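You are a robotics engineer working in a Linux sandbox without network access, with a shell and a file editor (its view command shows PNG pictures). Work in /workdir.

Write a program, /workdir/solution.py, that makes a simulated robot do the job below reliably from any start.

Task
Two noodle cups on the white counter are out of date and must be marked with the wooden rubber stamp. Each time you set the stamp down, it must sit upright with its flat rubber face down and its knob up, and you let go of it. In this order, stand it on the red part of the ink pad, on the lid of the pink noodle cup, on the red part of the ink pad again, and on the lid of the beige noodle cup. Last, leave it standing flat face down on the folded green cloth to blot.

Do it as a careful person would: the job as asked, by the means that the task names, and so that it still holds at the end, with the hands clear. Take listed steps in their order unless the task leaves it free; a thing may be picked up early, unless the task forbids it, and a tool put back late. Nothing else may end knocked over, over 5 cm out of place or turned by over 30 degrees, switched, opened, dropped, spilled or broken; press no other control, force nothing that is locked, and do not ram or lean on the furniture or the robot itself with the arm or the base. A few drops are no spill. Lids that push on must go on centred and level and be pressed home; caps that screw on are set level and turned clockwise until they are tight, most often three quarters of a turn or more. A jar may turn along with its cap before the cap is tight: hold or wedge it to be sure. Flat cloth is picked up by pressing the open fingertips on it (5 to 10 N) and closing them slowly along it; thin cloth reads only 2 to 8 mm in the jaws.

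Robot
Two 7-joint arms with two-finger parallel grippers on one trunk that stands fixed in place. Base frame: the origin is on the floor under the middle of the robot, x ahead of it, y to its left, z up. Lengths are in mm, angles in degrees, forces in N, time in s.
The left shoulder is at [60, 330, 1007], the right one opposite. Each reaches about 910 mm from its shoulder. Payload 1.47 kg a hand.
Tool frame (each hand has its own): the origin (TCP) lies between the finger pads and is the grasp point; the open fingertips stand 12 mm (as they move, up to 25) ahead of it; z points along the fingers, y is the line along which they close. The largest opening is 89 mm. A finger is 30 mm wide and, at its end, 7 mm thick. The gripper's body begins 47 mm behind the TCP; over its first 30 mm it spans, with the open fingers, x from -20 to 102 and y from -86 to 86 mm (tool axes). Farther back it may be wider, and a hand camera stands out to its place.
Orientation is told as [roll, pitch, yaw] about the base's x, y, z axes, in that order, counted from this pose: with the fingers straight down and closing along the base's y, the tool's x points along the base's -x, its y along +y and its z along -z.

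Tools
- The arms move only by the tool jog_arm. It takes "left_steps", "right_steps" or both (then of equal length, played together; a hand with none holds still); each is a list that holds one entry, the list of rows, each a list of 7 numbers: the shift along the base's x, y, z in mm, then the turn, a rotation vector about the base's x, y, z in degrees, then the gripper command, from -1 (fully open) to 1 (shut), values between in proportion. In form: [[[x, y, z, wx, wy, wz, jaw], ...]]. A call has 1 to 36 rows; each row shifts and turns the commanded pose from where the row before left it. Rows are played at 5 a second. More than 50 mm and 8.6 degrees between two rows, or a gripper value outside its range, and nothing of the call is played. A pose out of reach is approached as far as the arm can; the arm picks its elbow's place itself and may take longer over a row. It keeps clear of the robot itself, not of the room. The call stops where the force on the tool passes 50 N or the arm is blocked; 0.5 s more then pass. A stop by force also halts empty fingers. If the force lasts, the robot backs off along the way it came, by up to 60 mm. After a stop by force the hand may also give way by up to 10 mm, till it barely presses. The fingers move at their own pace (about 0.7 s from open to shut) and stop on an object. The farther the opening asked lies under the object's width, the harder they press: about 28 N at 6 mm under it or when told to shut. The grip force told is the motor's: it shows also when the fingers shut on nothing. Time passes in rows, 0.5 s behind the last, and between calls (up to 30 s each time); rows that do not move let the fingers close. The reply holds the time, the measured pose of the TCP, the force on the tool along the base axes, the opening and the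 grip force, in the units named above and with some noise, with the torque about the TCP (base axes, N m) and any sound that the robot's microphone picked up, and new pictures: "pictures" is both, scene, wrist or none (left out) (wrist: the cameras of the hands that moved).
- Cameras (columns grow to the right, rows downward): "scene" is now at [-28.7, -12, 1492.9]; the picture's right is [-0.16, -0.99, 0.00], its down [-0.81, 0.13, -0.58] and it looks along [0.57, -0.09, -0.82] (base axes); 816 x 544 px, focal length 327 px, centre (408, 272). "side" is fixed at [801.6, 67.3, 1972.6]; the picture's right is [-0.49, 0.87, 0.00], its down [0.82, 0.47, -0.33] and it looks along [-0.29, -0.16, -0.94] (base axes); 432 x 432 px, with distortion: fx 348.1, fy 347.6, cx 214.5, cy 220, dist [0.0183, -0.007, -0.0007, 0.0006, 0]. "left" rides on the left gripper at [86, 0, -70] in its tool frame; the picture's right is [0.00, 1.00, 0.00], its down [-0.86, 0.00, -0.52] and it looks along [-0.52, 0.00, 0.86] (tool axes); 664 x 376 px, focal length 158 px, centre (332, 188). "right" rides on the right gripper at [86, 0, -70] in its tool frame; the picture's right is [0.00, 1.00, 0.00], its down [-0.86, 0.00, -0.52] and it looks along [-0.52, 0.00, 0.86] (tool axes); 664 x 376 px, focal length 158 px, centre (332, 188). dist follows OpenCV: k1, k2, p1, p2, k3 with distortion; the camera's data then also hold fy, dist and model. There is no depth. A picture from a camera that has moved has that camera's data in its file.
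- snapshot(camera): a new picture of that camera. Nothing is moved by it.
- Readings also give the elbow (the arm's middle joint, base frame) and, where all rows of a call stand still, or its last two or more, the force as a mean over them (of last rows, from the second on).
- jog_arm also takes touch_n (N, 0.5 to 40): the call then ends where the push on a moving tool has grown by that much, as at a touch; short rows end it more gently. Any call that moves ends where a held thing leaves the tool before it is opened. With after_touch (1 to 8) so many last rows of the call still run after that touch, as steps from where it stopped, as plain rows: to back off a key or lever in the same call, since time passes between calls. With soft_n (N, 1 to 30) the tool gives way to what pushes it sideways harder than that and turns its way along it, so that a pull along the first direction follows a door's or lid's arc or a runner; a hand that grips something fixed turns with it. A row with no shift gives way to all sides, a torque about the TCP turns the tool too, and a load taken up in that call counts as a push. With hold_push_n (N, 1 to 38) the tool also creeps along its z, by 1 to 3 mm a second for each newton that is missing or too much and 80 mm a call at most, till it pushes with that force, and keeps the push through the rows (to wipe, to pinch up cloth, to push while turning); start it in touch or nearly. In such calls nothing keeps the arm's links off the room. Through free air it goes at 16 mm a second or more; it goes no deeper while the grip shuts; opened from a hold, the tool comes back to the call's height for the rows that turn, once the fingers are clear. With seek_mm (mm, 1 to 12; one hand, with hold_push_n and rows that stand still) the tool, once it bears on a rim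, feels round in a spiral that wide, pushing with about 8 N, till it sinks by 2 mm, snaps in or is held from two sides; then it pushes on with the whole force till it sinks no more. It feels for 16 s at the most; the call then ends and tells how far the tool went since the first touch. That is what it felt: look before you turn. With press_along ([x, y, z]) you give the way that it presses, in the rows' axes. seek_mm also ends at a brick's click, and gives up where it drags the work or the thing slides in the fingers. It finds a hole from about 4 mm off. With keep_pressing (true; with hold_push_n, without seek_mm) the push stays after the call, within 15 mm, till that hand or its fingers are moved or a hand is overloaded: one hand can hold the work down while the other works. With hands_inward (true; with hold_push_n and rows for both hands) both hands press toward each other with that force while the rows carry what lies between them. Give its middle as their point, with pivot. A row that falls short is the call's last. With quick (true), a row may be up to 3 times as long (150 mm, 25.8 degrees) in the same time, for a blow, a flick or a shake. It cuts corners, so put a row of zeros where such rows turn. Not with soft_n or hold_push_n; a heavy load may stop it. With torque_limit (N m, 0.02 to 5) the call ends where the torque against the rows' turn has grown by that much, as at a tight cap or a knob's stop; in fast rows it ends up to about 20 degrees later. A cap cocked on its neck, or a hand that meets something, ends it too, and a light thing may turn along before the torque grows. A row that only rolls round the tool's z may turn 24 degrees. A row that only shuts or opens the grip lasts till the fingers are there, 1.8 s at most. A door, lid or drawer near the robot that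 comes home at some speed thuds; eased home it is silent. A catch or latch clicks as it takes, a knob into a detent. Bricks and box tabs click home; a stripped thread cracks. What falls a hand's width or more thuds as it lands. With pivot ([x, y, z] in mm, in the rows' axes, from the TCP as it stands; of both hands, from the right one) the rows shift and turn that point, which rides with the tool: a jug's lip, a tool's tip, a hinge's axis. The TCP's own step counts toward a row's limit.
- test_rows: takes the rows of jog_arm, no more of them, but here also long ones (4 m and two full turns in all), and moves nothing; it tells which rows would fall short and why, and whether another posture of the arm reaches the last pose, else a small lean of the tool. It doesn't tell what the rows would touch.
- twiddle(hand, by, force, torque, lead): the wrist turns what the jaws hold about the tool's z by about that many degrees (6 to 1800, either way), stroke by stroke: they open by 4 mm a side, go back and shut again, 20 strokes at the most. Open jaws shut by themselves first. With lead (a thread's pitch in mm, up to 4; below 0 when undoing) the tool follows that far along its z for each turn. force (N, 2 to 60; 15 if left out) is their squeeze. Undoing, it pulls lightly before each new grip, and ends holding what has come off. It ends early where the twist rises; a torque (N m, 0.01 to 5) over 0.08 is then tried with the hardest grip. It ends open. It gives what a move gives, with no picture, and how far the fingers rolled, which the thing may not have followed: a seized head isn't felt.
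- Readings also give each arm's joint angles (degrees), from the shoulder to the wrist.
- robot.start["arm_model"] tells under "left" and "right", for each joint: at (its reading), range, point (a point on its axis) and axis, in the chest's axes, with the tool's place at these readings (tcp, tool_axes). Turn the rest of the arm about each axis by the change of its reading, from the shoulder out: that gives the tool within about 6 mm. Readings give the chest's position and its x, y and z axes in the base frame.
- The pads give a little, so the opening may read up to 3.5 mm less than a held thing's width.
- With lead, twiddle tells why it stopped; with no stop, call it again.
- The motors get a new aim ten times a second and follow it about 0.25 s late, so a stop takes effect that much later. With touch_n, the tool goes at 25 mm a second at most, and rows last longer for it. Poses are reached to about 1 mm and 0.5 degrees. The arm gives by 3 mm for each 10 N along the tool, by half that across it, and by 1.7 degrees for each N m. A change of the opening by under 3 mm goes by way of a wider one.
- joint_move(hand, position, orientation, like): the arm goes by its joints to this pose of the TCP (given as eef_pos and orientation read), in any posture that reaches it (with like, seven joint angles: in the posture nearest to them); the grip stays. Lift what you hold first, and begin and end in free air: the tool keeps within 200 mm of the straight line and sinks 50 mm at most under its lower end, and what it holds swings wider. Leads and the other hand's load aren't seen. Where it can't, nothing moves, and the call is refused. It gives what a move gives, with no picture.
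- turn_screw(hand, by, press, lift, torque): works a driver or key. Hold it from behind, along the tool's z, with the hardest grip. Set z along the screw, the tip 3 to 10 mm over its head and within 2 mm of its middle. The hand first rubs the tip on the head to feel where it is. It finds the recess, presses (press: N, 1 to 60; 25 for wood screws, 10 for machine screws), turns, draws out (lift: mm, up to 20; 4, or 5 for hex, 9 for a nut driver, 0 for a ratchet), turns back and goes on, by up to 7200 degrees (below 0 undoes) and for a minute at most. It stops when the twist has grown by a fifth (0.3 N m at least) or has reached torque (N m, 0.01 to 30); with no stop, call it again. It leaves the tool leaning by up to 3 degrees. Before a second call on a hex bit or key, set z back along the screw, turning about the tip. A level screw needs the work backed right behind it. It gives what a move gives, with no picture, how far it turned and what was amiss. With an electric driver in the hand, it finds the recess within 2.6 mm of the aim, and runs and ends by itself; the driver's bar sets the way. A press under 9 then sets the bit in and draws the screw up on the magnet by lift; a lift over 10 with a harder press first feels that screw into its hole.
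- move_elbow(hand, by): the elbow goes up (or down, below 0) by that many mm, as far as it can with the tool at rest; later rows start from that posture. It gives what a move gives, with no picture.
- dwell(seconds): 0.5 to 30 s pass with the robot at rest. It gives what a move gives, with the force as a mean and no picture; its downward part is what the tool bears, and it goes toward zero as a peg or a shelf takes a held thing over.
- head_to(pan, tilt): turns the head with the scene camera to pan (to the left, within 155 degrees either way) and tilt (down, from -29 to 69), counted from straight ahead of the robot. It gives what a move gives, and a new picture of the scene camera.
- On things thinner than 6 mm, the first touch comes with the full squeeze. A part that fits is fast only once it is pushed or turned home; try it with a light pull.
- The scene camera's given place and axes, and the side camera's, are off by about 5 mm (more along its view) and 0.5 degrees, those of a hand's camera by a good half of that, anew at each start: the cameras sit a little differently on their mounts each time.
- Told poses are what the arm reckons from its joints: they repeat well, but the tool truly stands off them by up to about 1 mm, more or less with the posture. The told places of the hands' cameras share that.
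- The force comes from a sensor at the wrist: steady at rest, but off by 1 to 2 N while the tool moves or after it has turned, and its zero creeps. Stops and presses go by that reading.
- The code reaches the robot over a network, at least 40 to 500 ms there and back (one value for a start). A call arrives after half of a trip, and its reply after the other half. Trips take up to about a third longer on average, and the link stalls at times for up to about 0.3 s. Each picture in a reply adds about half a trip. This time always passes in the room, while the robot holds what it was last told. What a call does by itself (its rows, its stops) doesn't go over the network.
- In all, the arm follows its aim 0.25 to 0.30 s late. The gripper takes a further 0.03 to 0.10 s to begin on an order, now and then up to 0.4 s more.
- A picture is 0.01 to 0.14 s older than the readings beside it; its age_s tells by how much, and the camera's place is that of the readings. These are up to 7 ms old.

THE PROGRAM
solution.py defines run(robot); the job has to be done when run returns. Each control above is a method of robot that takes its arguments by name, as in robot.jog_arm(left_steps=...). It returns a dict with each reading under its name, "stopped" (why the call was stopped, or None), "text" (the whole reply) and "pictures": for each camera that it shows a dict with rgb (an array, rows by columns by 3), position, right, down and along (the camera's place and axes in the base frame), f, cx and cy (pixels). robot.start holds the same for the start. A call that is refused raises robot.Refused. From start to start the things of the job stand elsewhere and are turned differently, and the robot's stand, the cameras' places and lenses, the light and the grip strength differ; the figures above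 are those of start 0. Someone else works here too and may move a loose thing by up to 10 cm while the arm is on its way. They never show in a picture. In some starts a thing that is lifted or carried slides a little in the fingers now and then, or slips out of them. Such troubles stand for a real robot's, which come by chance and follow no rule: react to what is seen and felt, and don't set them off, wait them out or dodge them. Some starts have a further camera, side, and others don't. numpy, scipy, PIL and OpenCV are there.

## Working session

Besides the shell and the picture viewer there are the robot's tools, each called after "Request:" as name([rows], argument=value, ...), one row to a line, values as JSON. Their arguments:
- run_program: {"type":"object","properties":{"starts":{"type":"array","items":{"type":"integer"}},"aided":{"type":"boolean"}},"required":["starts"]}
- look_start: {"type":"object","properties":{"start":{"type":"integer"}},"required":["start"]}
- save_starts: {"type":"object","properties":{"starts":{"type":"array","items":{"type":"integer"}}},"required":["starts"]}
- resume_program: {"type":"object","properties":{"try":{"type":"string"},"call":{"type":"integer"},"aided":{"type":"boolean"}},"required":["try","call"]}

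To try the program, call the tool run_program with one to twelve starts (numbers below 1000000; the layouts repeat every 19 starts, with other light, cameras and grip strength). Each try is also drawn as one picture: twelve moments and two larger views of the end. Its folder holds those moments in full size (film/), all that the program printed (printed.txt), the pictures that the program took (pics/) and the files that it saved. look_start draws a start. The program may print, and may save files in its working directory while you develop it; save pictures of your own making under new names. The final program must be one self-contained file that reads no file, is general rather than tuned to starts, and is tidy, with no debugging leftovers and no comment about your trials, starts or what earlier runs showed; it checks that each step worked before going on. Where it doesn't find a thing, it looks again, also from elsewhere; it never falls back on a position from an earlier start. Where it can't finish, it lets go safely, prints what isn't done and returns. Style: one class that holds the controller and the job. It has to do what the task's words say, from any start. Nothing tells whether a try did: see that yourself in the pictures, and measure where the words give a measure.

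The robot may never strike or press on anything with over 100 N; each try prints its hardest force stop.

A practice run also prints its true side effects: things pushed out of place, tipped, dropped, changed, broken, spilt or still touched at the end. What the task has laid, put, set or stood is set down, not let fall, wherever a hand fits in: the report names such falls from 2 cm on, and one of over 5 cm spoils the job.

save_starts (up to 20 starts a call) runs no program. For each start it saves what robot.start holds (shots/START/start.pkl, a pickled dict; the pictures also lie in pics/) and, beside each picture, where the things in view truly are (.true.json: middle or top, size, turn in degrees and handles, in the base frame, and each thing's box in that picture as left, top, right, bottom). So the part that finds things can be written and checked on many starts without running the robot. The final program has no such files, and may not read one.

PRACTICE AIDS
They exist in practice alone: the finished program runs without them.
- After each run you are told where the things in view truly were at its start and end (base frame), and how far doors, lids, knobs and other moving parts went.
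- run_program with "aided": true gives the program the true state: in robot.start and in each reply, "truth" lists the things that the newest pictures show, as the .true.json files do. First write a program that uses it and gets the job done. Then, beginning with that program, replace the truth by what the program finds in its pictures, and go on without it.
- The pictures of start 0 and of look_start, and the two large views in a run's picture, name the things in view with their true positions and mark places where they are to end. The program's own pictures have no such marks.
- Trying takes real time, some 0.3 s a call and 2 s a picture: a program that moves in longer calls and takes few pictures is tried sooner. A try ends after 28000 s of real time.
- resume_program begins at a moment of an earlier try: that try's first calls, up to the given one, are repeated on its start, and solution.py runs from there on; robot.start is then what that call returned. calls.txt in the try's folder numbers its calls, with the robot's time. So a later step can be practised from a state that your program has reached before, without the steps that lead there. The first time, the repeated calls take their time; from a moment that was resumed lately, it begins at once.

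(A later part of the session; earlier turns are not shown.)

```bash
cd /workdir && ls && wc -l src/*.py && cat build.sh
```

```text
__pycache__
build.sh
dev
my
pics
runs
shots
solution.py
src
start0
  293 src/a_geometry.py
  310 src/b_vision.py
  706 src/c_job.py
 1309 total
#!/bin/sh
# ./build.sh -> clean solution.py ; ./build.sh dev [extra.py] -> with harness
cd /workdir
cat src/a_geometry.py src/b_vision.py src/c_job.py > solution.py
if [ "$1" = dev ]; then cat dev/harness.py $2 >> solution.py; fi
python3 -m py_compile solution.py && wc -l solution.py
```

```bash
cd /workdir && cat src/a_geometry.py src/b_vision.py
```

```text
"""Mark two noodle cups with a rubber stamp, inking it before each, then blot it on the cloth.

Things are found by fitting their outlines to colour maps of the pictures. For each step a
grip is chosen that the arm can use both where the stamp is and where it has to go; where no
arm reaches both, the stamp is passed from hand to hand in the air. Poses are 4 x 4 matrices
in the base frame, in mm; angles are in degrees.
"""
from itertools import islice, permutations, product

import cv2
import numpy as np
from numpy.linalg import inv, norm
from scipy.ndimage import maximum_filter1d
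from scipy.optimize import minimize
from scipy.spatial.transform import Rotation

STEPS = ('ink pad', 'pink cup', 'ink pad', 'beige cup', 'cloth')
CUPS = ('pink cup', 'beige cup')
ROUNDS_PER_STEP = 12

COUNTER, LID = 800., 912.
TOP = {'ink pad': 814., 'pink cup': LID, 'beige cup': LID, 'cloth': 820.}
# Seen from above, each thing is a box with rounded corners: half length, half width, radius.
FOOTPRINT = {'ink pad': (45, 26, 10), 'pink cup': (0, 0, 72), 'beige cup': (0, 0, 72),
             'cloth': (65, 65, 15)}
OPEN_PAD = (20, 73, 35)  # with its lid, on whichever side that lies
WORK_AREA = np.array([[400., -760.], [1000., 560.]])

SIDE = {'left': 1, 'right': -1}
OTHER = {'left': 'right', 'right': 'left'}
SHOULDER = {hand: np.array([60., 330. * side, 1007.]) for hand, side in SIDE.items()}
REST_POSTURE = [0, -30, 0, 120, 0, 70, 0]
WRIST_BEHIND_TCP, WRIST_OFFSET, ARM_LENGTH = 247., 76., 642.
FULL_OPENING = 89.
HAND_CAMERA = np.array([86., 0., -70.])
UNTURNED_TOOL = np.diag([-1., 1., -1.])
UP = np.array([0., 0., 1.])

# The stamp's frame: origin in the middle of the rubber face, x along the block, z to the knob.
MIDDLE = np.array([0., 0., 33.])
BLOCK = (-31, 31, -16, 16, 0, 18)
# It is held by its knob, or by the ends or the sides of its block: a point midway between the
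# jaws, the width and the jaws' opening.
HOLD = {'knob': np.array([0., 0., 61.]), 'ends': np.array([0., 0., 11.]),
        'sides': np.array([0., 0., 9.])}
WIDTH = {'knob': 31., 'ends': 62., 'sides': 32.}
OPENING = {'knob': 66., 'ends': FULL_OPENING, 'sides': 52.}
NEXT_PART = {'knob': 'ends', 'ends': 'knob', 'sides': 'knob'}  # for the hand that takes over


# ---------------------------------------------------------------- geometry

def pose(position=(0, 0, 0), rotation=np.eye(3)):
    result = np.eye(4)
    result[:3, :3], result[:3, 3] = rotation, position
    return result


def turn(x=0., y=0., z=0.):
    return Rotation.from_rotvec([x, y, z], degrees=True).as_matrix()


def aim(heading, tilt):
    """Tool axes with the fingers tilted from straight down toward heading, camera on top."""
    return turn(z=heading) @ turn(y=-tilt) @ np.diag([1., -1., -1.])


def shifted(poses, by):
    result = np.array(poses)
    result[..., :3, 3] += by
    return result


def raised(poses, by):
    return shifted(poses, np.multiply.outer(by, UP))


def apply(poses, points):
    """Points (P x 3) as carried by one pose, or by each of many."""
    return points @ np.swapaxes(poses[..., :3, :3], -1, -2) + poses[..., None, :3, 3]


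def step_between(a, b):
    """Shift and rotation vector that lead from pose a to pose b."""
    spin = Rotation.from_matrix(b[:3, :3] @ a[:3, :3].T).as_rotvec(degrees=True)
    return np.r_[b[:3, 3] - a[:3, 3], spin]


def between(a, b, count=9):
    step = step_between(a, b)
    return [pose(a[:3, 3] + part * step[:3], turn(*part * step[3:]) @ a[:3, :3])
            for part in np.linspace(0, 1, count)]


def distance(a, b):
    return norm(a[..., :3, 3] - b[..., :3, 3], axis=-1)


def twist(a, b):
    """The angle of the turn that leads from one orientation to the other."""
    trace = (a[..., :3, :3] * b[..., :3, :3]).sum((-1, -2))
    return np.degrees(np.arccos(np.clip((trace - 1) / 2, -1, 1)))


def unit(vectors):
    return vectors / (norm(vectors, axis=-1, keepdims=True) + 1e-9)


def angle(a, b):
    return np.degrees(np.arccos(np.clip((unit(a) * unit(b)).sum(-1), -1, 1)))


def bearing(vectors):
    return np.degrees(np.arctan2(vectors[..., 1], vectors[..., 0]))


def box_points(box, spacing=np.inf):
    """A grid on the surface of a box given as (x0, x1, y0, y1, z0, z1)."""
    low, high = np.sort(np.reshape(box, (3, 2)).astype(float)).T
    axes = [np.linspace(a, b, 2 + int((b - a) / spacing)) for a, b in zip(low, high)]
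    grid = np.stack(np.meshgrid(*axes), -1).reshape(-1, 3)
    return grid[((grid == low) | (grid == high)).any(1)]


def box_distance(points, box):
    low, high = np.sort(np.reshape(box, (3, 2))).T
    return norm(points - np.clip(points, low, high), axis=-1)


def lathe(*profile, sides=20):
    """Points of a round body given by (radius, height) pairs."""
    a = np.linspace(0, 2 * np.pi, sides, endpoint=False)
    return np.vstack([np.c_[r * np.cos(a), r * np.sin(a), np.full(sides, z)] for r, z in profile])


def outside(points, place, footprint):
    """How far points lie outside a footprint, as seen from above."""
    local = np.abs((points[..., :2] - place[:2, 3]) @ place[:2, :2])
    return norm(np.maximum(local - footprint[:2], 0), axis=-1) - footprint[2]


# ---------------------------------------------------------------- the hand and the stamp

def fingertip(opening):
    """How far the fingertips stand ahead of the TCP."""
    return np.sqrt(55 ** 2 - (opening / 2 - 9) ** 2) - 30


def hand_boxes(opening):
    """Finger plates, finger backs, links, palm, body, camera and its bracket, in tool axes."""
    y, tip = opening / 2, fingertip(opening)
    finger = [(-15, 15, y, y + 8, tip - 38, tip),
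              (-10, 10, y + 2, y + 14, tip - 55, tip - 30),
              (-16, 16, y - 4, y + 26, tip - 66, tip - 44),
              (-16, 16, 10, y + 42, -85, tip - 60)]
    both = [(x0, x1, s * y0, s * y1, z0, z1) for x0, x1, y0, y1, z0, z1 in finger for s in (1, -1)]
    return both + [(-23, 23, -48, 48, -78, -46), (-42, 42, -48, 48, -190, -78),
                   (70, 104, -17, 17, -92, -55), (40, 90, -9, 9, -130, -88)]


def hand_balls(*openings):
    """The hand and the wrist at these openings as balls (x, y, z, radius) to be kept clear."""
    parts = [(lathe((WRIST_OFFSET, -WRIST_BEHIND_TCP), sides=8), 58)]
    for opening in openings:
        boxes = hand_boxes(opening)
        parts += [(box_points(box), 3) for box in boxes[:4]]
        parts += [(box_points(box, 60), 8) for box in boxes[4:]]
    return np.unique(np.vstack([np.c_[points, np.full(len(points), radius)]
                                for points, radius in parts]), axis=0)


def load_balls(part, held):
    """The hand with the stamp, held by this part and at this pose in tool axes, as balls."""
    stamp = np.c_[apply(held, STAMP_POINTS), np.full(len(STAMP_POINTS), 5)]
    return np.vstack([BALLS[part], stamp])


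def grips_on(part):
    """Tool poses in the stamp's frame that hold this part, and how awkward each one is.

    Those tilted by more than 90 degrees come from the rubber's side, for a fallen stamp.
    """
    grips, costs, tip = [], [], fingertip(WIDTH[part])
    if part == 'knob':
        for heading, tilt in product(range(0, 360, 15),
                                     (10, 20, 28, 36, 44, 52, 60, 70, 80, 90, 102, 114, 126)):
            axes = aim(heading, tilt)
            grips.append(pose(HOLD[part] - 10 * axes[:, 2], axes))
            costs.append(min(((tilt - 26) / 25) ** 2, 9))
    elif part == 'ends':
        for side, tilt in product((1, -1), (45, 58, 70, 76, 83, 90, 102, 114, 126, 140, 155, 170)):
            axes = aim(90 * side, tilt)
            position = ([0, 9 * side, 4] - axes @ [-15, 0, tip] if tilt <= 90
                        else HOLD[part] - (tip - 8) * axes[:, 2])
            grips.append(pose(position, axes))
            costs.append(4 + min(((tilt - 74) / 15) ** 2, 2))
    else:
        for side, tilt in product((1, -1), range(70, 171, 12)):
            axes = aim(90 - 90 * side, tilt)
            grips.append(pose(HOLD[part] - [20 * side, 0, 0] - (tip - 9) * axes[:, 2], axes))
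            costs.append(7)
    grips = np.vstack([grips, np.array(grips) @ pose(rotation=turn(z=180))])
    costs = np.r_[costs, np.add(costs, 2)]  # the second half has the camera below
    boxes = hand_boxes(WIDTH[part])[0 if part == 'knob' else 4:]
    block = apply(inv(grips), box_points(BLOCK, 8))
    free = np.min([box_distance(block, box).min(1) for box in boxes], axis=0) > 2
    return grips[free], costs[free]


def upper_side(stamp):
    """Points on that side of the block which faces up most, 8 mm or more from its edges."""
    up = stamp[2, :3]
    normal = np.sign(up) * (np.abs(up) == np.abs(up).max())
    core = box_points(np.add(BLOCK, (8, -8) * 3), 16)
    heights = core @ normal
    return apply(stamp, core[heights == heights.max()] + 8 * normal)


def pointing_at(points):
    """Poses of the shut hand, leaning every way, with its lowest edge on one of the points."""
    edges = {0: (-15, 0), 90: (0, 7), -90: (0, -7)}
    return np.array([pose(point, aim(heading, tilt) @ turn(z=roll)) @ pose((-x, -y, -fingertip(0)))
                     for point in points for heading in range(0, 360, 20)
                     for tilt in (15, 30, 45, 60) for roll, (x, y) in edges.items()])


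def cup_gap(cup, tools, balls):
    """How near these balls come to a cup's tapering wall."""
    local = apply(tools, balls[:, :3]) - cup[:3, 3]
    wall = norm(local[..., :2], axis=-1) - 68 - .17 * np.minimum(local[..., 2], 0)
    return (np.maximum(wall, local[..., 2] - 3) - balls[:, 3]).min(-1)


def hands_fit(grips, margin):
    """Whether, with these two grips (by part), either hand can come or go while the other holds."""
    def boxes(opening, way):
        return [(*box[:4], box[4] - way, box[5])
                for box in hand_boxes(opening) + [(-70, 70, -70, 70, -320, -190)]]

    for (moving, first), (holding, second) in permutations(grips.items()):
        if angle(first[:3, 2], second[:3, 2]) < 70:
            return False
        points = np.vstack([box_points(box, 9 if box[5] > -20 else 22)
                            for box in boxes(WIDTH[holding], 0)])
        points = apply(inv(first) @ second, points)
        if any(box_distance(points, box).min() < margin for box in boxes(OPENING[moving], 60)):
            return False
    return True


def easy_pose(hand, positions):
    """The orientations that suit an arm best at these positions."""
    outward = unit((positions - SHOULDER[hand]) * [1, 1, 0])
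    axes = outward, np.cross(UP, outward), np.broadcast_to(UP, outward.shape)
    return np.stack(axes, -1) @ aim(0, 28)


def strain(hand, tools, height=LID + 95):
    """How hard these tool poses are for an arm, there and lifted to the height; inf if too far."""
    along, easy = tools[..., :3, 2], easy_pose(hand, tools[..., :3, 3])
    stretch = 0
    for places in (tools, raised(tools, np.maximum(height - tools[..., 2, 3], 0))):
        to_shoulder = SHOULDER[hand] - places[..., :3, 3] + WRIST_BEHIND_TCP * along
        inward = unit(to_shoulder - along * (to_shoulder * along).sum(-1, keepdims=True))
        stretch = np.maximum(stretch, norm(to_shoulder - WRIST_OFFSET * inward, axis=-1))
    cost = ((angle(along, easy[..., 2]) / 35) ** 2 + (twist(tools, easy) / 60) ** 2
            + (np.maximum(stretch - 590, 0) / 40) ** 2)
    return np.where(stretch < ARM_LENGTH, cost, np.inf)


def best_first(costs, count=10):
    """Indices of some finite costs: the lowest ones, then ever more thinly spread."""
    order = np.argsort(costs, axis=None)[:np.isfinite(costs).sum()]
    ranks = np.unique((1.6 ** np.arange(count)).astype(int) - 1)
    return order[ranks[ranks < len(order)]]


def backed(tool, way):
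    return tool @ pose((0, 0, -way))


GRIPS = {part: grips_on(part) for part in WIDTH}
BALLS = {part: hand_balls(WIDTH[part], OPENING[part]) for part in WIDTH}
SHUT_BALLS = hand_balls(0)
PARKED = {hand: pose((380, 480 * side, 1130), aim(0, 30)) for hand, side in SIDE.items()}
STAMP_POINTS = np.vstack([box_points(BLOCK), lathe((16, 61), (8, 77), sides=8)])
# Orientations of the stamp for passing it from hand to hand: upright, or leaning any way.
PASSING = np.array([turn(z=yaw) for yaw in range(0, 360, 15)]
                   + [turn(z=yaw) @ turn(x=lean) @ turn(z=spin) for lean in (35, 70, 105)
                      for yaw in range(0, 360, 30) for spin in range(0, 360, 45)])
RUBBER = box_points((-29, 29, -14, 14, 0, 0))


# ---------------------------------------------------------------- vision

# Outlines are unions of convex parts. A thing to stand the stamp on has its origin on its top.
CUP_SHAPE = [lathe((66, 0), (47, COUNTER - LID), sides=32)]
SHAPES = {
    'ink pad': [box_points((-50, 50, -31, 31, 0, 0))],
    'pink cup': CUP_SHAPE,
    'beige cup': CUP_SHAPE,
    'cloth': [box_points((-76, 76, -76, 76, -16, -3))],
    'stamp': [box_points((-29.7, 29.7, -14.3, 14.3, 1, 16.5)),
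              lathe((8.5, 16), (7.7, 37), sides=10),
              lathe((7.7, 37), (14.4, 56.5), (15.1, 62.5), (12.3, 70.5), (8, 75), (.5, 77))],
}
# The corners of the stamp's paper label, clockwise as seen from outside.
LABEL = np.array([[-25, 15, 6], [25, 15, 6], [25, 15, 15], [-25, 15, 15.]])
# At rest it stands, lies on a long side, or lies on the end of its block and on its knob.
LEANS = (turn(), turn(x=90), turn(x=-90), turn(y=110))
OPEN_FINGERS = [np.array([(x, side * y, z) for x in (-14.7, 14.7) for y, z in (
    (44.6, 10.3), (51.9, 10.3), (44.6, -28), (53.4, -28))]) for side in (1, -1)]

# Hue and saturation after white balance: first what a thing surely is, then what it may be
# (print on the cups, red light thrown back on the wood). Before a plain background the
# stamp's red rubber and its thin edges count too.
COLOURS = {
    'stamp': ((19, 36, .33, .70), (8, 38, .30, .75)),
    'whole stamp': ((-4, 38, .26, .78), (-12, 42, .19, .85)),
    'ink pad': ((-6, 10, .38, .92), (-8, 12, .22, .95)),
    'pink cup': ((-30, -2, .14, .46), (-30, 48, .085, .80)),
    'beige cup': ((27, 47, .13, .37), (5, 50, .085, .80)),
    'cloth': ((100, 140, .19, .60), (90, 150, .15, .70)),
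}
GOOD_MATCH = .75


def make_view(picture):
    """A picture's camera, with its colours balanced on the bright neutral surfaces."""
    rgb = picture['rgb']
    if picture.get('dist') is not None:
        lens = np.array([[picture['f'], 0, picture['cx']],
                         [0, picture.get('fy', picture['f']), picture['cy']], [0, 0, 1]])
        rgb = cv2.undistort(rgb, lens, np.array(picture['dist'], float))
    rgb = cv2.GaussianBlur(rgb.astype(np.float32) + 1, (0, 0), .6)
    some = rgb[::4, ::4].reshape(-1, 3)
    neutral = some[(some.max(1) < 250) & (some.min(1) > 50) & (some.max(1) < 1.3 * some.min(1))]
    if len(neutral) < 100:
        neutral = some
    white = np.median(neutral[neutral.sum(1) >= np.median(neutral.sum(1))], axis=0)
    hue, saturation, value = cv2.split(cv2.cvtColor(rgb / white, cv2.COLOR_RGB2HSV))
    return {'position': np.array(picture['position'], float),
            'axes': np.column_stack([picture['right'], picture['down'], picture['along']]),
            'f': picture['f'], 'centre': np.array([picture['cx'], picture['cy']]),
            'hue': (hue + 60) % 360 - 60, 'saturation': saturation, 'value': value,
            'plain': np.zeros(value.shape, np.uint8), 'covers': [], 'maps': {}}


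def colour_map(view, name):
    """Per pixel: 1 for the thing's colour, -1 for another, 0 where it tells nothing."""
    def within(hue_low, hue_high, low, high):
        hue, saturation = view['hue'], view['saturation']
        return np.clip(np.minimum(np.minimum(hue - hue_low, hue_high - hue) / 2,
                                  np.minimum(saturation - low, high - saturation) / .035), -1, 1)

    if name not in view['maps']:
        sure, possible = COLOURS[name]
        weight = np.maximum(within(*sure), np.minimum(within(*possible), 0))
        view['maps'][name] = weight * (view['value'] > .13)
    return view['maps'][name]


def depth(view, points):
    return (points - view['position']) @ view['axes'][:, 2]


def project(view, points):
    local = (points - view['position']) @ view['axes']
    return view['centre'] + view['f'] * local[..., :2] / np.maximum(local[..., 2:], 8)


def at_height(view, pixel, z):
    """The point at height z that shows at this pixel."""
    ray = view['axes'] @ np.r_[(pixel - view['centre']) / view['f'], 1]
    return view['position'] + ray * (z - view['position'][2]) / min(ray[2], -1e-3)


def paint(canvas, pixels, value=1):
    corners = np.round((np.clip(pixels, -2000, 3000) - .5) * 16).astype(np.int32)
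    cv2.fillConvexPoly(canvas, cv2.convexHull(corners), value, shift=4)


def range_to(view, name, place):
    return norm(apply(place, np.vstack(SHAPES[name])).mean(0) - view['position'])


def grown(mask, pixels):
    return cv2.dilate(mask, np.ones((2 * pixels + 1,) * 2, np.uint8))


def silhouette(view, parts, place):
    mask = np.zeros(view['value'].shape, np.uint8)
    for points in (apply(place, part) for part in parts):
        if depth(view, points).min() > 8:
            paint(mask, project(view, points))
    return mask


def cover(view, name, parts, place, brightest=np.inf):
    """Notes the pixels that these convex parts may hide, but for those too bright for them."""
    mask = grown(silhouette(view, parts, place), 1) & (view['value'] < brightest)
    nearness = range_to(view, name, place) if name in SHAPES else 0
    view['covers'].append((name, nearness, grown(mask, 1)))


def window_on(view, name, place):
    """An enlarged cut of the colour map round the thing; hidden pixels tell nothing against it."""
    def cut(image):
        return cv2.warpAffine(image, np.c_[scale * np.eye(2), shift], (200, 200))

    pixels = project(view, apply(place, np.vstack(SHAPES[name])))
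    low, high = pixels.min(0), pixels.max(0)
    size = np.clip((high - low).max(), 8, 600)
    corner, scale = (low + high) / 2 - .85 * size, 200 / (1.7 * size)
    shift = (.5 - corner) * scale - .5
    weight = cut(colour_map(view, name))
    if name == 'stamp':  # thin streaks of its colour are print on a cup
        solid = cv2.morphologyEx(weight, cv2.MORPH_OPEN, np.ones((7, 7), np.uint8))
        weight = np.where(cut(view['plain']), cut(colour_map(view, 'whole stamp')),
                          np.minimum(weight, np.maximum(solid, 0)))
    shown, farness = cut(np.ones_like(view['plain'])), range_to(view, name, place)
    for other, nearness, mask in view['covers']:
        if other != name and nearness < farness:
            hidden = cut(mask) > 0
            shown[hidden] = 0
            weight[hidden] = 0 if other in CUPS else np.maximum(weight[hidden], 0)
    return {'view': view, 'corner': corner, 'scale': scale, 'shown': shown, 'weight': weight}


def outline(window, name, place):
    """The mask of the thing's own colour in a window, if it stood at this place."""
    def pixels(points):
        return (project(window['view'], apply(place, points)) - window['corner']) * window['scale']

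    mask = np.zeros((200, 200), np.uint8)
    paint(mask, pixels(SHAPES[name][0]))
    if name == 'stamp' and cv2.contourArea(pixels(LABEL).astype(np.float32), oriented=True) > 0:
        paint(mask, pixels(LABEL), 0)
    for part in SHAPES[name][1:]:
        paint(mask, pixels(part))
    return mask


def match(view, name, place, least_shown=.3, if_hidden=0.):
    """How well the picture agrees with the thing at this place, from 0 to 1."""
    window = window_on(view, name, place)
    inside = outline(window, name, place)
    shown = (inside * np.maximum(window['shown'], window['weight'])).sum()
    if shown <= least_shown * inside.sum():
        return if_hidden
    around = grown(inside, 12) - inside
    right, wrong = np.maximum(window['weight'], 0), np.maximum(-window['weight'], 0)
    hits = (right * inside).sum()
    misses = (wrong * inside).sum() + (right * around).sum()
    return float(hits / max(hits + misses, (.8 if name == 'stamp' else .5) * shown))


def descend(cost, count, sizes=(1., -.5)):
    """Looks for the least cost near zero, with a fresh simplex of each given size."""
    x = np.zeros(count)
    for size in sizes:
        simplex = x + np.vstack([np.zeros(count), size * np.eye(count)])
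        x = minimize(cost, x, method='Nelder-Mead', options={
            'initial_simplex': simplex, 'xatol': .03, 'fatol': 1e-3, 'maxfev': 70 * count}).x
    return x


def camera_offset(view, tool, brightness):
    """How far a hand camera sits off its told place (tool axes), by the dark open fingers."""
    pixels = project(view, apply(tool, np.vstack(OPEN_FINGERS)))
    corner = np.maximum(pixels.min(0) - [25, 18], 0).astype(int)
    width, height = (np.ptp(pixels, axis=0) * [1, .65] + [50, 18]).astype(int)
    cut = cv2.GaussianBlur(brightness.astype(np.float32), (0, 0), .5)
    cut = cut[corner[1]:corner[1] + height, corner[0]:corner[0] + width]
    dark = np.percentile(cut, 6) + 1
    level = (dark + np.maximum(grown(cut, 4), 2.5 * dark)) / 2
    weight = np.clip((level - cut) / (.6 * (level - dark)), -1, 1).astype(np.float32)
    weight = cv2.resize(weight, None, fx=3, fy=3)

    def misfit(x):
        mask = np.zeros(weight.shape, np.uint8)
        for finger in OPEN_FINGERS:
            paint(mask, 3 * (project(view, apply(tool, finger - 3 * x)) - corner))
        return .001 * x @ x - np.vdot(weight, mask) / 25000

    return 3 * descend(misfit, 3, (1., -.5, .3))


def fit(views, name, guess, leeway, axes=np.eye(3), pivot=MIDDLE):
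    """Moves the thing till its outline fits the pictures.

    leeway holds the likely errors of the guess along the given axes and about them (through
    the pivot, a point of the thing), 0 for none.
    """
    free = np.flatnonzero(leeway)
    windows = [window_on(view, name, guess) for view in views]
    area = sum(float(outline(w, name, guess).sum()) for w in windows) + 1
    pivot = apply(guess, pivot[None])[0]

    def moved(x):
        step = np.zeros(6)
        step[free] = x * np.asarray(leeway)[free]
        spin = turn(*axes @ step[3:])
        return pose(pivot + axes @ step[:3] - spin @ pivot, spin) @ guess

    def misfit(x):
        place = moved(x)
        gain = sum(np.vdot(w['weight'], outline(w, name, place)) for w in windows)
        return .003 * x @ x - gain / area

    return moved(descend(misfit, len(free)))


def fit_stamp(views, guess, leeway, **about):
    """The stamp fitted with its label to either side, as (agreement, pose)."""
    found = []
    for half_turn in (np.eye(4), pose(rotation=turn(z=180))):
        place = fit(views, 'stamp', guess @ half_turn, leeway, **about)
        found.append((min(match(view, 'stamp', place) for view in views), place @ half_turn))
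    return max(found, key=lambda pair: pair[0])


def sliding(spread, name='stamp'):
    """The leeway of a thing that may have slid on what it rests on."""
    return spread, spread, 0, 0, 0, 0 if name in CUPS else 1.5 * spread


def blobs(view, name, height, area):
    """Middle pixels of the patches of the thing's colour that suit its place and its area."""
    mask = (cv2.GaussianBlur(colour_map(view, name), (0, 0), 1.2) > .15).astype(np.uint8)
    mask = cv2.morphologyEx(mask, cv2.MORPH_CLOSE, np.ones((5, 5), np.uint8))
    _, _, stats, middles = cv2.connectedComponentsWithStats(mask)
    for count, pixel in zip(stats[1:, cv2.CC_STAT_AREA], middles[1:] + .5):
        point = at_height(view, pixel, height)
        share = count * (depth(view, point) / view['f']) ** 2 / area
        if .15 < share < 4 and (np.clip(point[:2], *WORK_AREA) == point[:2]).all():
            yield pixel


def locate(view, name, last=None):
    """The pose of the pad, a cup or the cloth: near its last one, else anywhere; or None."""
    if last is not None:
        place = fit([view], name, last, sliding(6, name))
        if distance(place, last) < 20 and match(view, name, place) > GOOD_MATCH:
            return place
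    middle = TOP[name] - (35 if name in CUPS else 0)
    best, found = GOOD_MATCH, None
    for pixel in blobs(view, name, middle, np.prod(np.ptp(SHAPES[name][0], axis=0)[:2])):
        point = np.r_[at_height(view, pixel, middle)[:2], TOP[name]]
        if last is not None and norm(point - last[:3, 3]) > 260:
            continue
        guesses = [pose(point, turn(z=yaw)) for yaw in range(0, 1 if name in CUPS else 180, 15)]
        place = max(guesses, key=lambda guess: match(view, name, guess))
        for spread in (15, 6):
            place = fit([view], name, place, sliding(spread, name))
        agreement = match(view, name, place, least_shown=.6)
        if agreement > best:
            best, found = agreement, place
    return found


def resting_pose(view, pixel, floor, lean):
    """The stamp, leaning so, turned and slid on the floor to cover the colour near a pixel."""
    def placed(pixel, yaw):
        rotation = turn(z=yaw) @ lean
        return pose(at_height(view, pixel, height) - rotation @ MIDDLE, rotation)

    height = floor - ((STAMP_POINTS - MIDDLE) @ lean.T)[:, 2].min()
    window, best = window_on(view, 'stamp', placed(pixel, 45)), (-np.inf, None)
    weight = np.pad(window['weight'], 30)[::2, ::2].astype(np.float32)
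    for yaw in range(0, 360, 15):
        mask = outline(window, 'stamp', placed(pixel, yaw))[::2, ::2].astype(np.float32)
        _, gain, _, at = cv2.minMaxLoc(cv2.matchTemplate(weight, mask, cv2.TM_CCORR))
        if gain > best[0]:
            best = gain, placed(pixel + (2 * np.array(at) - 30) / window['scale'], yaw)
    return best[1]


def search_stamp(views, things, near, radius):
    """Likely poses of the stamp at rest on the counter or on a thing, with their agreement."""
    view, found = views[0], []
    for name, floor in [(None, COUNTER)] + [(name, TOP[name]) for name in things]:
        for pixel in blobs(view, 'stamp', floor + 25, 2200):
            point = at_height(view, pixel, floor + 25)
            off = {other: outside(point, things[other], FOOTPRINT[other]) for other in things}
            buried = any(off[other] < -22 and TOP[other] > floor for other in things)
            if buried or off.get(name, 0) > 10 or norm((point - near)[:2]) > radius:
                continue
            for lean in LEANS:
                guess = resting_pose(view, pixel, floor, lean)
                if match(view, 'stamp', guess) > .3:
                    found.append(fit_stamp(views, guess, sliding(6)))
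    return sorted(found, key=lambda pair: -pair[0])


def stamp_near(views, things, point):
    """The stamp's best pose near a point, as (agreement, pose); it may lean on something."""
    found = search_stamp(views, things, point, 150)
    leaning = [fit_stamp(views, guess, (5, 5, 8, 14, 14, 10)) for _, guess in found[:3]]
    found += [(agreement - .06, place) for agreement, place in leaning]
    return max(found, key=lambda pair: pair[0], default=(0, None))
```

```bash
cd /workdir && sed -n 1,360p src/c_job.py
```

```text
# ---------------------------------------------------------------- the job

class Stamper:
    """Drives the robot through the job.

    Whatever goes wrong within a step raises RuntimeError: the hands back off, look again and
    take the step up from the state they find. LookupError ends the job.
    """

    def __init__(self, robot):
        self.robot = robot
        self.readings = robot.start
        self.jaws = dict.fromkeys(SIDE, FULL_OPENING)
        self.camera_offset = dict.fromkeys(SIDE, np.zeros(3))
        self.things = {}
        self.missing = set(TOP)
        self.stamp = None  # its pose while it rests at a known place
        self.last_seen, self.search_radius = np.r_[WORK_AREA.mean(0), COUNTER], np.inf
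        self.set_on = None  # what it was last let go on
        self.holder = self.part = self.held = None  # hand, part in its jaws, pose in tool axes

    # -------- steps

    def run(self):
        done = 0
        try:
            self.get_ready()
            for target in STEPS[:-1]:
                self.stand_on(target)
                done += 1
            self.finish_on(STEPS[-1])
            print('Both cups are stamped and the stamp stands on the cloth.')
        except (RuntimeError, LookupError, self.robot.Refused) as trouble:
            self.give_up()
            print(f'Stopped: {trouble}. Not done: standing the stamp on the',
                  ', then the '.join(STEPS[done:]))

    def get_ready(self):
        """Takes the arms out of the head's view and finds how the hand cameras sit."""
        for hand in SIDE:
            first = self.robot.start['pictures'][hand]['rgb'] * (self.width(hand) > 87)
            self.set_jaws(hand, FULL_OPENING)
            self.rest(hand)
            picture = self.robot.snapshot(camera=hand)['pictures'][hand]
            brightness = np.maximum(first, picture['rgb']).max(2)
            self.camera_offset[hand] = camera_offset(make_view(picture), self.tool(hand), brightness)
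        self.readings = self.robot.head_to(pan=0, tilt=45)

    def stand_on(self, target):
        """Works till the stamp has been let go on the target and is seen to stand there."""
        for _ in range(ROUNDS_PER_STEP):
            try:
                self.find_things()
                if not self.holder:
                    if self.stamp is None:
                        self.find_stamp()
                    if self.set_on == target and self.is_on(target, self.stamp):
                        return
                    self.pick_up(target)
                if not any(self.set_down(to) or self.pass_on(to) for to in (target, 'counter')):
                    raise RuntimeError('the stamp cannot be stood up with this grip')
            except (RuntimeError, self.robot.Refused) as trouble:
                print(f'On the way to the {target}: {trouble}.')
                self.back_off()
        raise RuntimeError(f'the stamp could not be stood on the {target}')

    def finish_on(self, target):
        """The last step, looked at once more with both hands clear."""
        for _ in range(3):
            self.stand_on(target)
            for hand in SIDE:
                self.park(hand)
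            agreement, _ = fit_stamp([self.look('scene')], self.stamp, sliding(10))
            if agreement > .6 and self.is_on(target, self.stamp):
                return
            self.stamp = None
        self.stand_on(target)
        for hand in SIDE:
            self.park(hand)

    def pick_up(self, target):
        plan = self.choose_grip(target)
        if plan is None:
            self.draw_out()
            raise RuntimeError('no hand could take the stamp where it was')
        hand, part, grip = plan
        self.travel(hand, self.over_stamp(self.stamp @ grip, part))
        self.set_jaws(hand, OPENING[part])
        self.watch_stamp(hand)
        goal = self.stamp @ grip
        if self.clearance(goal, BALLS[part], margin=0) < -4:
            raise RuntimeError('there is no room for the hand at the stamp')
        self.move(hand, [self.over_stamp(goal, part)])
        self.feel_toward(hand, goal, pace=5, force=5)
        short = self.tool(hand)[2, 3] - goal[2, 3]
        if short > 7:
            raise RuntimeError('the hand met something on its way to the stamp')
        self.watch_stamp(hand)
        self.move(hand, [raised(self.stamp @ grip, short + 1 if short > 2 else 0)], pace=5)
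        self.take_hold(hand, part, self.stamp)
        lifted = raised(self.tool(hand), 20)
        self.move(hand, [lifted, shifted(lifted, self.way_from_rims())], pace=10)
        self.look('scene')

    def draw_out(self):
        """Draws a fallen stamp into the open, with the shut fingertips on its block."""
        if angle(self.stamp[:3, 2], UP) < 9:
            return
        hand, tool, pull = self.choose_pull()
        self.travel(hand, self.at_safe_height(hand, backed(tool, 50)))
        self.set_jaws(hand, 0)
        self.move(hand, [backed(tool, 50)])
        self.feel_toward(hand, raised(tool, 7), pace=5, force=3)
        if self.feel_toward(hand, raised(tool, -10), pace=1.5, force=2):
            self.play(hand, self.rows(hand, [shifted(self.tool(hand), pull)], pace=6),
                      hold_push_n=3, press_along=[0, 0, -1])
        self.move(hand, [backed(raised(self.tool(hand), 8), 50)], pace=10)
        self.park(hand)

    def set_down(self, target):
        """Stands the held stamp on the target and lets go; False if this grip doesn't allow it."""
        def goal():
            return self.things.get(target, np.eye(4)) @ spot @ inv(self.held)

        hand, spot = self.holder, self.choose_spot(target)
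        if spot is None:
            return False
        self.carry(raised(goal(), 20 - self.clearance(goal(), load_balls(self.part, self.held),
                                                      margin=12)))
        for height, tolerance in ((18, 30), (14, 12)):
            self.watch_things(hand, self.places_of(target), tolerance)
            if self.clearance(goal(), BALLS[self.part], margin=0) < -4:
                raise RuntimeError('there is no room for the hand')
            self.travel(hand, raised(goal(), height))
        self.touch_down(hand, goal())
        self.watch_things(hand, self.places_of(target), 30)
        place = self.tool(hand) @ self.held
        if not self.is_on(target, place):
            raise RuntimeError('the stamp does not sit well')
        part, self.set_on = self.part, target
        self.let_go(hand)
        self.stamp = pose(np.r_[place[:2, 3], TOP.get(target, COUNTER)], turn(z=bearing(place[:, 0])))
        self.move(hand, [self.over_stamp(self.tool(hand), part)], pace=15)
        self.watch_stamp(hand)
        return True

    def carry(self, goal):
        """Carries the stamp low, so that it cannot fall far, and minds the cups on the way."""
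        hand, cups = self.holder, self.places_of(*CUPS)
        way = self.route(hand, goal)
        low = self.low_route(way)
        if self.can_follow(hand, low[::3] + [goal]):
            way = low
        for first in range(0, len(way), 7):
            self.watch_things(hand, cups, 20)
            self.move(hand, way[first:first + 7], pace=25)

    def touch_down(self, hand, goal):
        """Lowers the stamp till it bears; a touch that comes early has to be felt twice."""
        before = np.inf
        for _ in range(3):
            if not self.feel_toward(hand, raised(goal, -18), pace=1.5, force=3):
                raise RuntimeError('the stamp met nothing to stand on')
            short = self.tool(hand)[2, 3] - goal[2, 3]
            if short < 5 or before - short < 2:
                return
            before = short
        raise RuntimeError('the stamp did not come to bear')

    def pass_on(self, target):
        """Hands the stamp to the other hand in the air; False if that is of no use."""
        giver, given = self.holder, self.part
        taker, part = OTHER[giver], NEXT_PART[given]
        plans = self.handovers(giver, given, inv(self.held)[None], np.zeros(1), target, margin=2)
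        for _, _, meeting, grip in islice(plans, 0, 24, 3):
            if self.can_follow(giver, self.route(giver, meeting @ inv(self.held))):
                self.travel(giver, meeting @ inv(self.held))
                start = backed(meeting @ grip, 140)
                if self.can_follow(taker, self.route(taker, start) + [meeting @ grip]):
                    break
        else:
            return False
        self.travel(taker, start)
        self.set_jaws(taker, OPENING[part])
        try:
            self.move(taker, [backed(meeting @ grip, 65)], pace=25)
            views = [self.look(giver), self.look(taker)]
            agreement, place = fit_stamp(views, self.tool(giver) @ self.held, (3, 3, 3, 4, 4, 4))
            if agreement < .65:
                raise RuntimeError('the second hand does not see the stamp well')
            self.held = inv(self.tool(giver)) @ place
            if not hands_fit({given: inv(self.held), part: grip}, margin=1):
                raise RuntimeError('the stamp has shifted in the fingers')
            self.move(taker, [backed(place @ grip, 55)], pace=10)
            self.feel_toward(taker, place @ grip, pace=5, force=4)
            if distance(self.tool(taker), place @ grip) > 5:
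                raise RuntimeError('the second hand met something on its way to the stamp')
            self.take_hold(taker, part, place)
        finally:
            leaver, left = (giver, given) if self.holder == taker else (taker, part)
            self.set_jaws(leaver, OPENING[left])
            self.move(leaver, [backed(self.tool(leaver), 110)], pace=20)
            self.park(leaver)
        return True

    def back_off(self):
        """Lifts the hands clear; what isn't held will be looked for anew."""
        if self.stamp is not None:
            self.last_seen, self.stamp = self.stamp[:3, 3], None
        for hand in SIDE:
            try:
                self.rise(hand)
            except (RuntimeError, self.robot.Refused) as trouble:
                print(f'While backing off: {trouble}.')

    def give_up(self):
        """Stands the stamp on the cloth or the counter, else lays it down, and clears the hands."""
        def lay_down(hand):
            self.feel_toward(hand, raised(self.tool(hand), COUNTER - self.tool(hand)[2, 3]), 3, 3)
            self.let_go(hand)

        actions = (lambda: self.holder and 'cloth' not in self.missing and self.set_down('cloth'),
                   lambda: self.holder and self.set_down('counter'),
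                   lambda: self.holder and lay_down(self.holder),
                   lambda: self.holder == 'left' or self.park('left'),
                   lambda: self.holder == 'right' or self.park('right'))
        for action in actions:
            try:
                action()
            except (RuntimeError, LookupError, self.robot.Refused) as trouble:
                print(f'While clearing up: {trouble}.')
            self.back_off()

    # -------- looking

    def look(self, camera):
        """Takes a picture and brings the places of the things, and of a held stamp, up to date."""
        view = make_view(self.robot.snapshot(camera=camera)['pictures'][camera])
        if camera in SIDE:
            view['position'] += self.tool(camera)[:3, :3] @ self.camera_offset[camera]
        for hand in SIDE:
            parts = [box_points(box) for box in hand_boxes(self.width(hand))]
            cover(view, hand, parts[:8], self.tool(hand), brightest=.42)
            cover(view, hand, parts[8:], self.tool(hand))
        if camera == self.holder and self.part == 'knob':
            self.refit_held(view)
        stamp = self.tool(self.holder) @ self.held if self.holder else self.stamp
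        if stamp is not None:
            cover(view, 'stamp', SHAPES['stamp'], stamp)
        view['seen'] = set()
        for name in (*CUPS, 'ink pad', 'cloth'):
            last = self.things.get(name)
            place = locate(view, name, last)
            farness = np.inf if place is None else range_to(view, name, place)
            if farness < (520 if camera in SIDE else 2000):
                view['seen'].add(name)
                if last is None or farness < 400 or distance(place, last) > 25:
                    self.things[name] = place
            if name in CUPS and name in self.things:
                cover(view, name, SHAPES[name], self.things[name])
        self.missing -= view['seen']
        view['plain'] += 1
        for name in set(self.things) - {'cloth'}:
            view['plain'] &= 1 - grown(silhouette(view, SHAPES[name], self.things[name]), 5)
        return view

    def refit_held(self, view):
        """Follows the stamp when it has slid in the fingers."""
        tool = self.tool(self.holder)
        believed = tool @ self.held
        for scale in (1, 3):
            agreement, place = fit_stamp([view], believed, scale * np.array((2, 1, 2, 5, 5, 5)),
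                                         axes=tool[:3, :3], pivot=HOLD['knob'])
            if agreement > .8:
                if twist(place, believed) > 3.5 or distance(place, believed) > 4:
                    self.held = inv(tool) @ place
                return

    def watch_stamp(self, hand):
        agreement, place = fit_stamp([self.look(hand)], self.stamp, sliding(5))
        if agreement < GOOD_MATCH or distance(place, self.stamp) > 12:
            raise RuntimeError('the stamp is not where it was')
        self.stamp = place

    def places_of(self, *names):
        return {name: self.things[name] for name in names if name in self.things}

    def watch_things(self, hand, places, tolerance):
        """Looks whether those of these things that are near the hand are still at their places."""
        view = self.look(hand)
        for name, last in places.items():
            if distance(last, self.tool(hand)) > 320:
                continue
            if name not in view['seen'] and match(view, name, last, .12, if_hidden=1) < .5:
                self.missing.add(name)
                raise RuntimeError(f'the {name} is not where it was')
            if distance(self.things[name], last) > tolerance or twist(self.things[name], last) > 15:
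                raise RuntimeError(f'the {name} has been moved')

    def is_on(self, target, stamp):
        """Whether a stamp at this pose stands upright with all its face on the target."""
        if angle(stamp[:3, 2], UP) > 9:
            return False
        if target not in self.things:
            return True
        face = apply(inv(self.things[target]) @ stamp, RUBBER)
        limit = {'ink pad': (50, 31, 0), 'cloth': (76, 76, 0)}.get(target, (0, 0, 60))
        return outside(face, np.eye(4), limit).max() <= 0 and abs(face[:, 2].mean()) < 18

    def views_around(self, point):
        """Pictures from one place after another."""
        for hand in SIDE:
            if not self.is_parked(hand):
                yield self.look(hand)
        for hand in SIDE:
            if hand != self.holder:
                self.park(hand)
        yield self.look('scene')
        if 'side' in self.robot.start['pictures']:
            yield self.look('side')
        for shift in ((0, 150), (0, -150), (70, 0), (0, 400), (0, -400), (0, 650), (0, -650)):
            spot = np.r_[point[:2] + shift, COUNTER]
            if -600 < spot[1] < 420:
                hand = self.move_to_view(spot)
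                if hand:
                    yield self.look(hand)

    def move_to_view(self, point, close=False, earlier=()):
        """Points a hand camera at a point from a new side; gives the hand, None if none can."""
        hand = self.holder or ('left' if point[1] > 200 else 'right')
        self.park(OTHER[hand])
        tools = np.array([pose(point, aim(bearing(point - SHOULDER[hand]), tilt))
                          @ pose((24, aside, -way)) for tilt in (18, 30, 42, 54, 66)
                          for aside in (0, 50, -50) for way in (100, 140, 190, 240, 300, 370)])
        cameras = apply(tools, HAND_CAMERA[None])[:, 0]
        costs = strain(hand, tools) + norm(cameras - point, axis=1) / 25
        costs[self.lack_of_height(hand, tools, high=not close) > 0] = np.inf
        for view in earlier:
            costs[angle(cameras - point, view['position'] - point) < 15] = np.inf
        sights = point + (cameras - point) * (LID - point[2]) / (cameras[:, 2:] - point[2])
        for cup in set(CUPS) & set(self.things) if point[2] < LID else ():
            costs += np.maximum(30 - outside(sights, self.things[cup], FOOTPRINT[cup]), 0) / 5
        for index in best_first(costs, 7):
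            if self.can_follow(hand, self.route(hand, tools[index])):
                self.travel(hand, tools[index])
                return hand
        return None

    def find_things(self):
        if self.missing:
            known = [self.things[name][:3, 3] for name in self.missing if name in self.things]
            for _ in self.views_around(known[0] if known else self.last_seen):
                if not self.missing:
                    return
            raise LookupError('not found: the ' + ', the '.join(sorted(self.missing)))

    def find_stamp(self):
        """Inspects what looks like the stamp in one picture after another, nearer things first."""
        rejected = []
        for view in self.views_around(self.last_seen):
```

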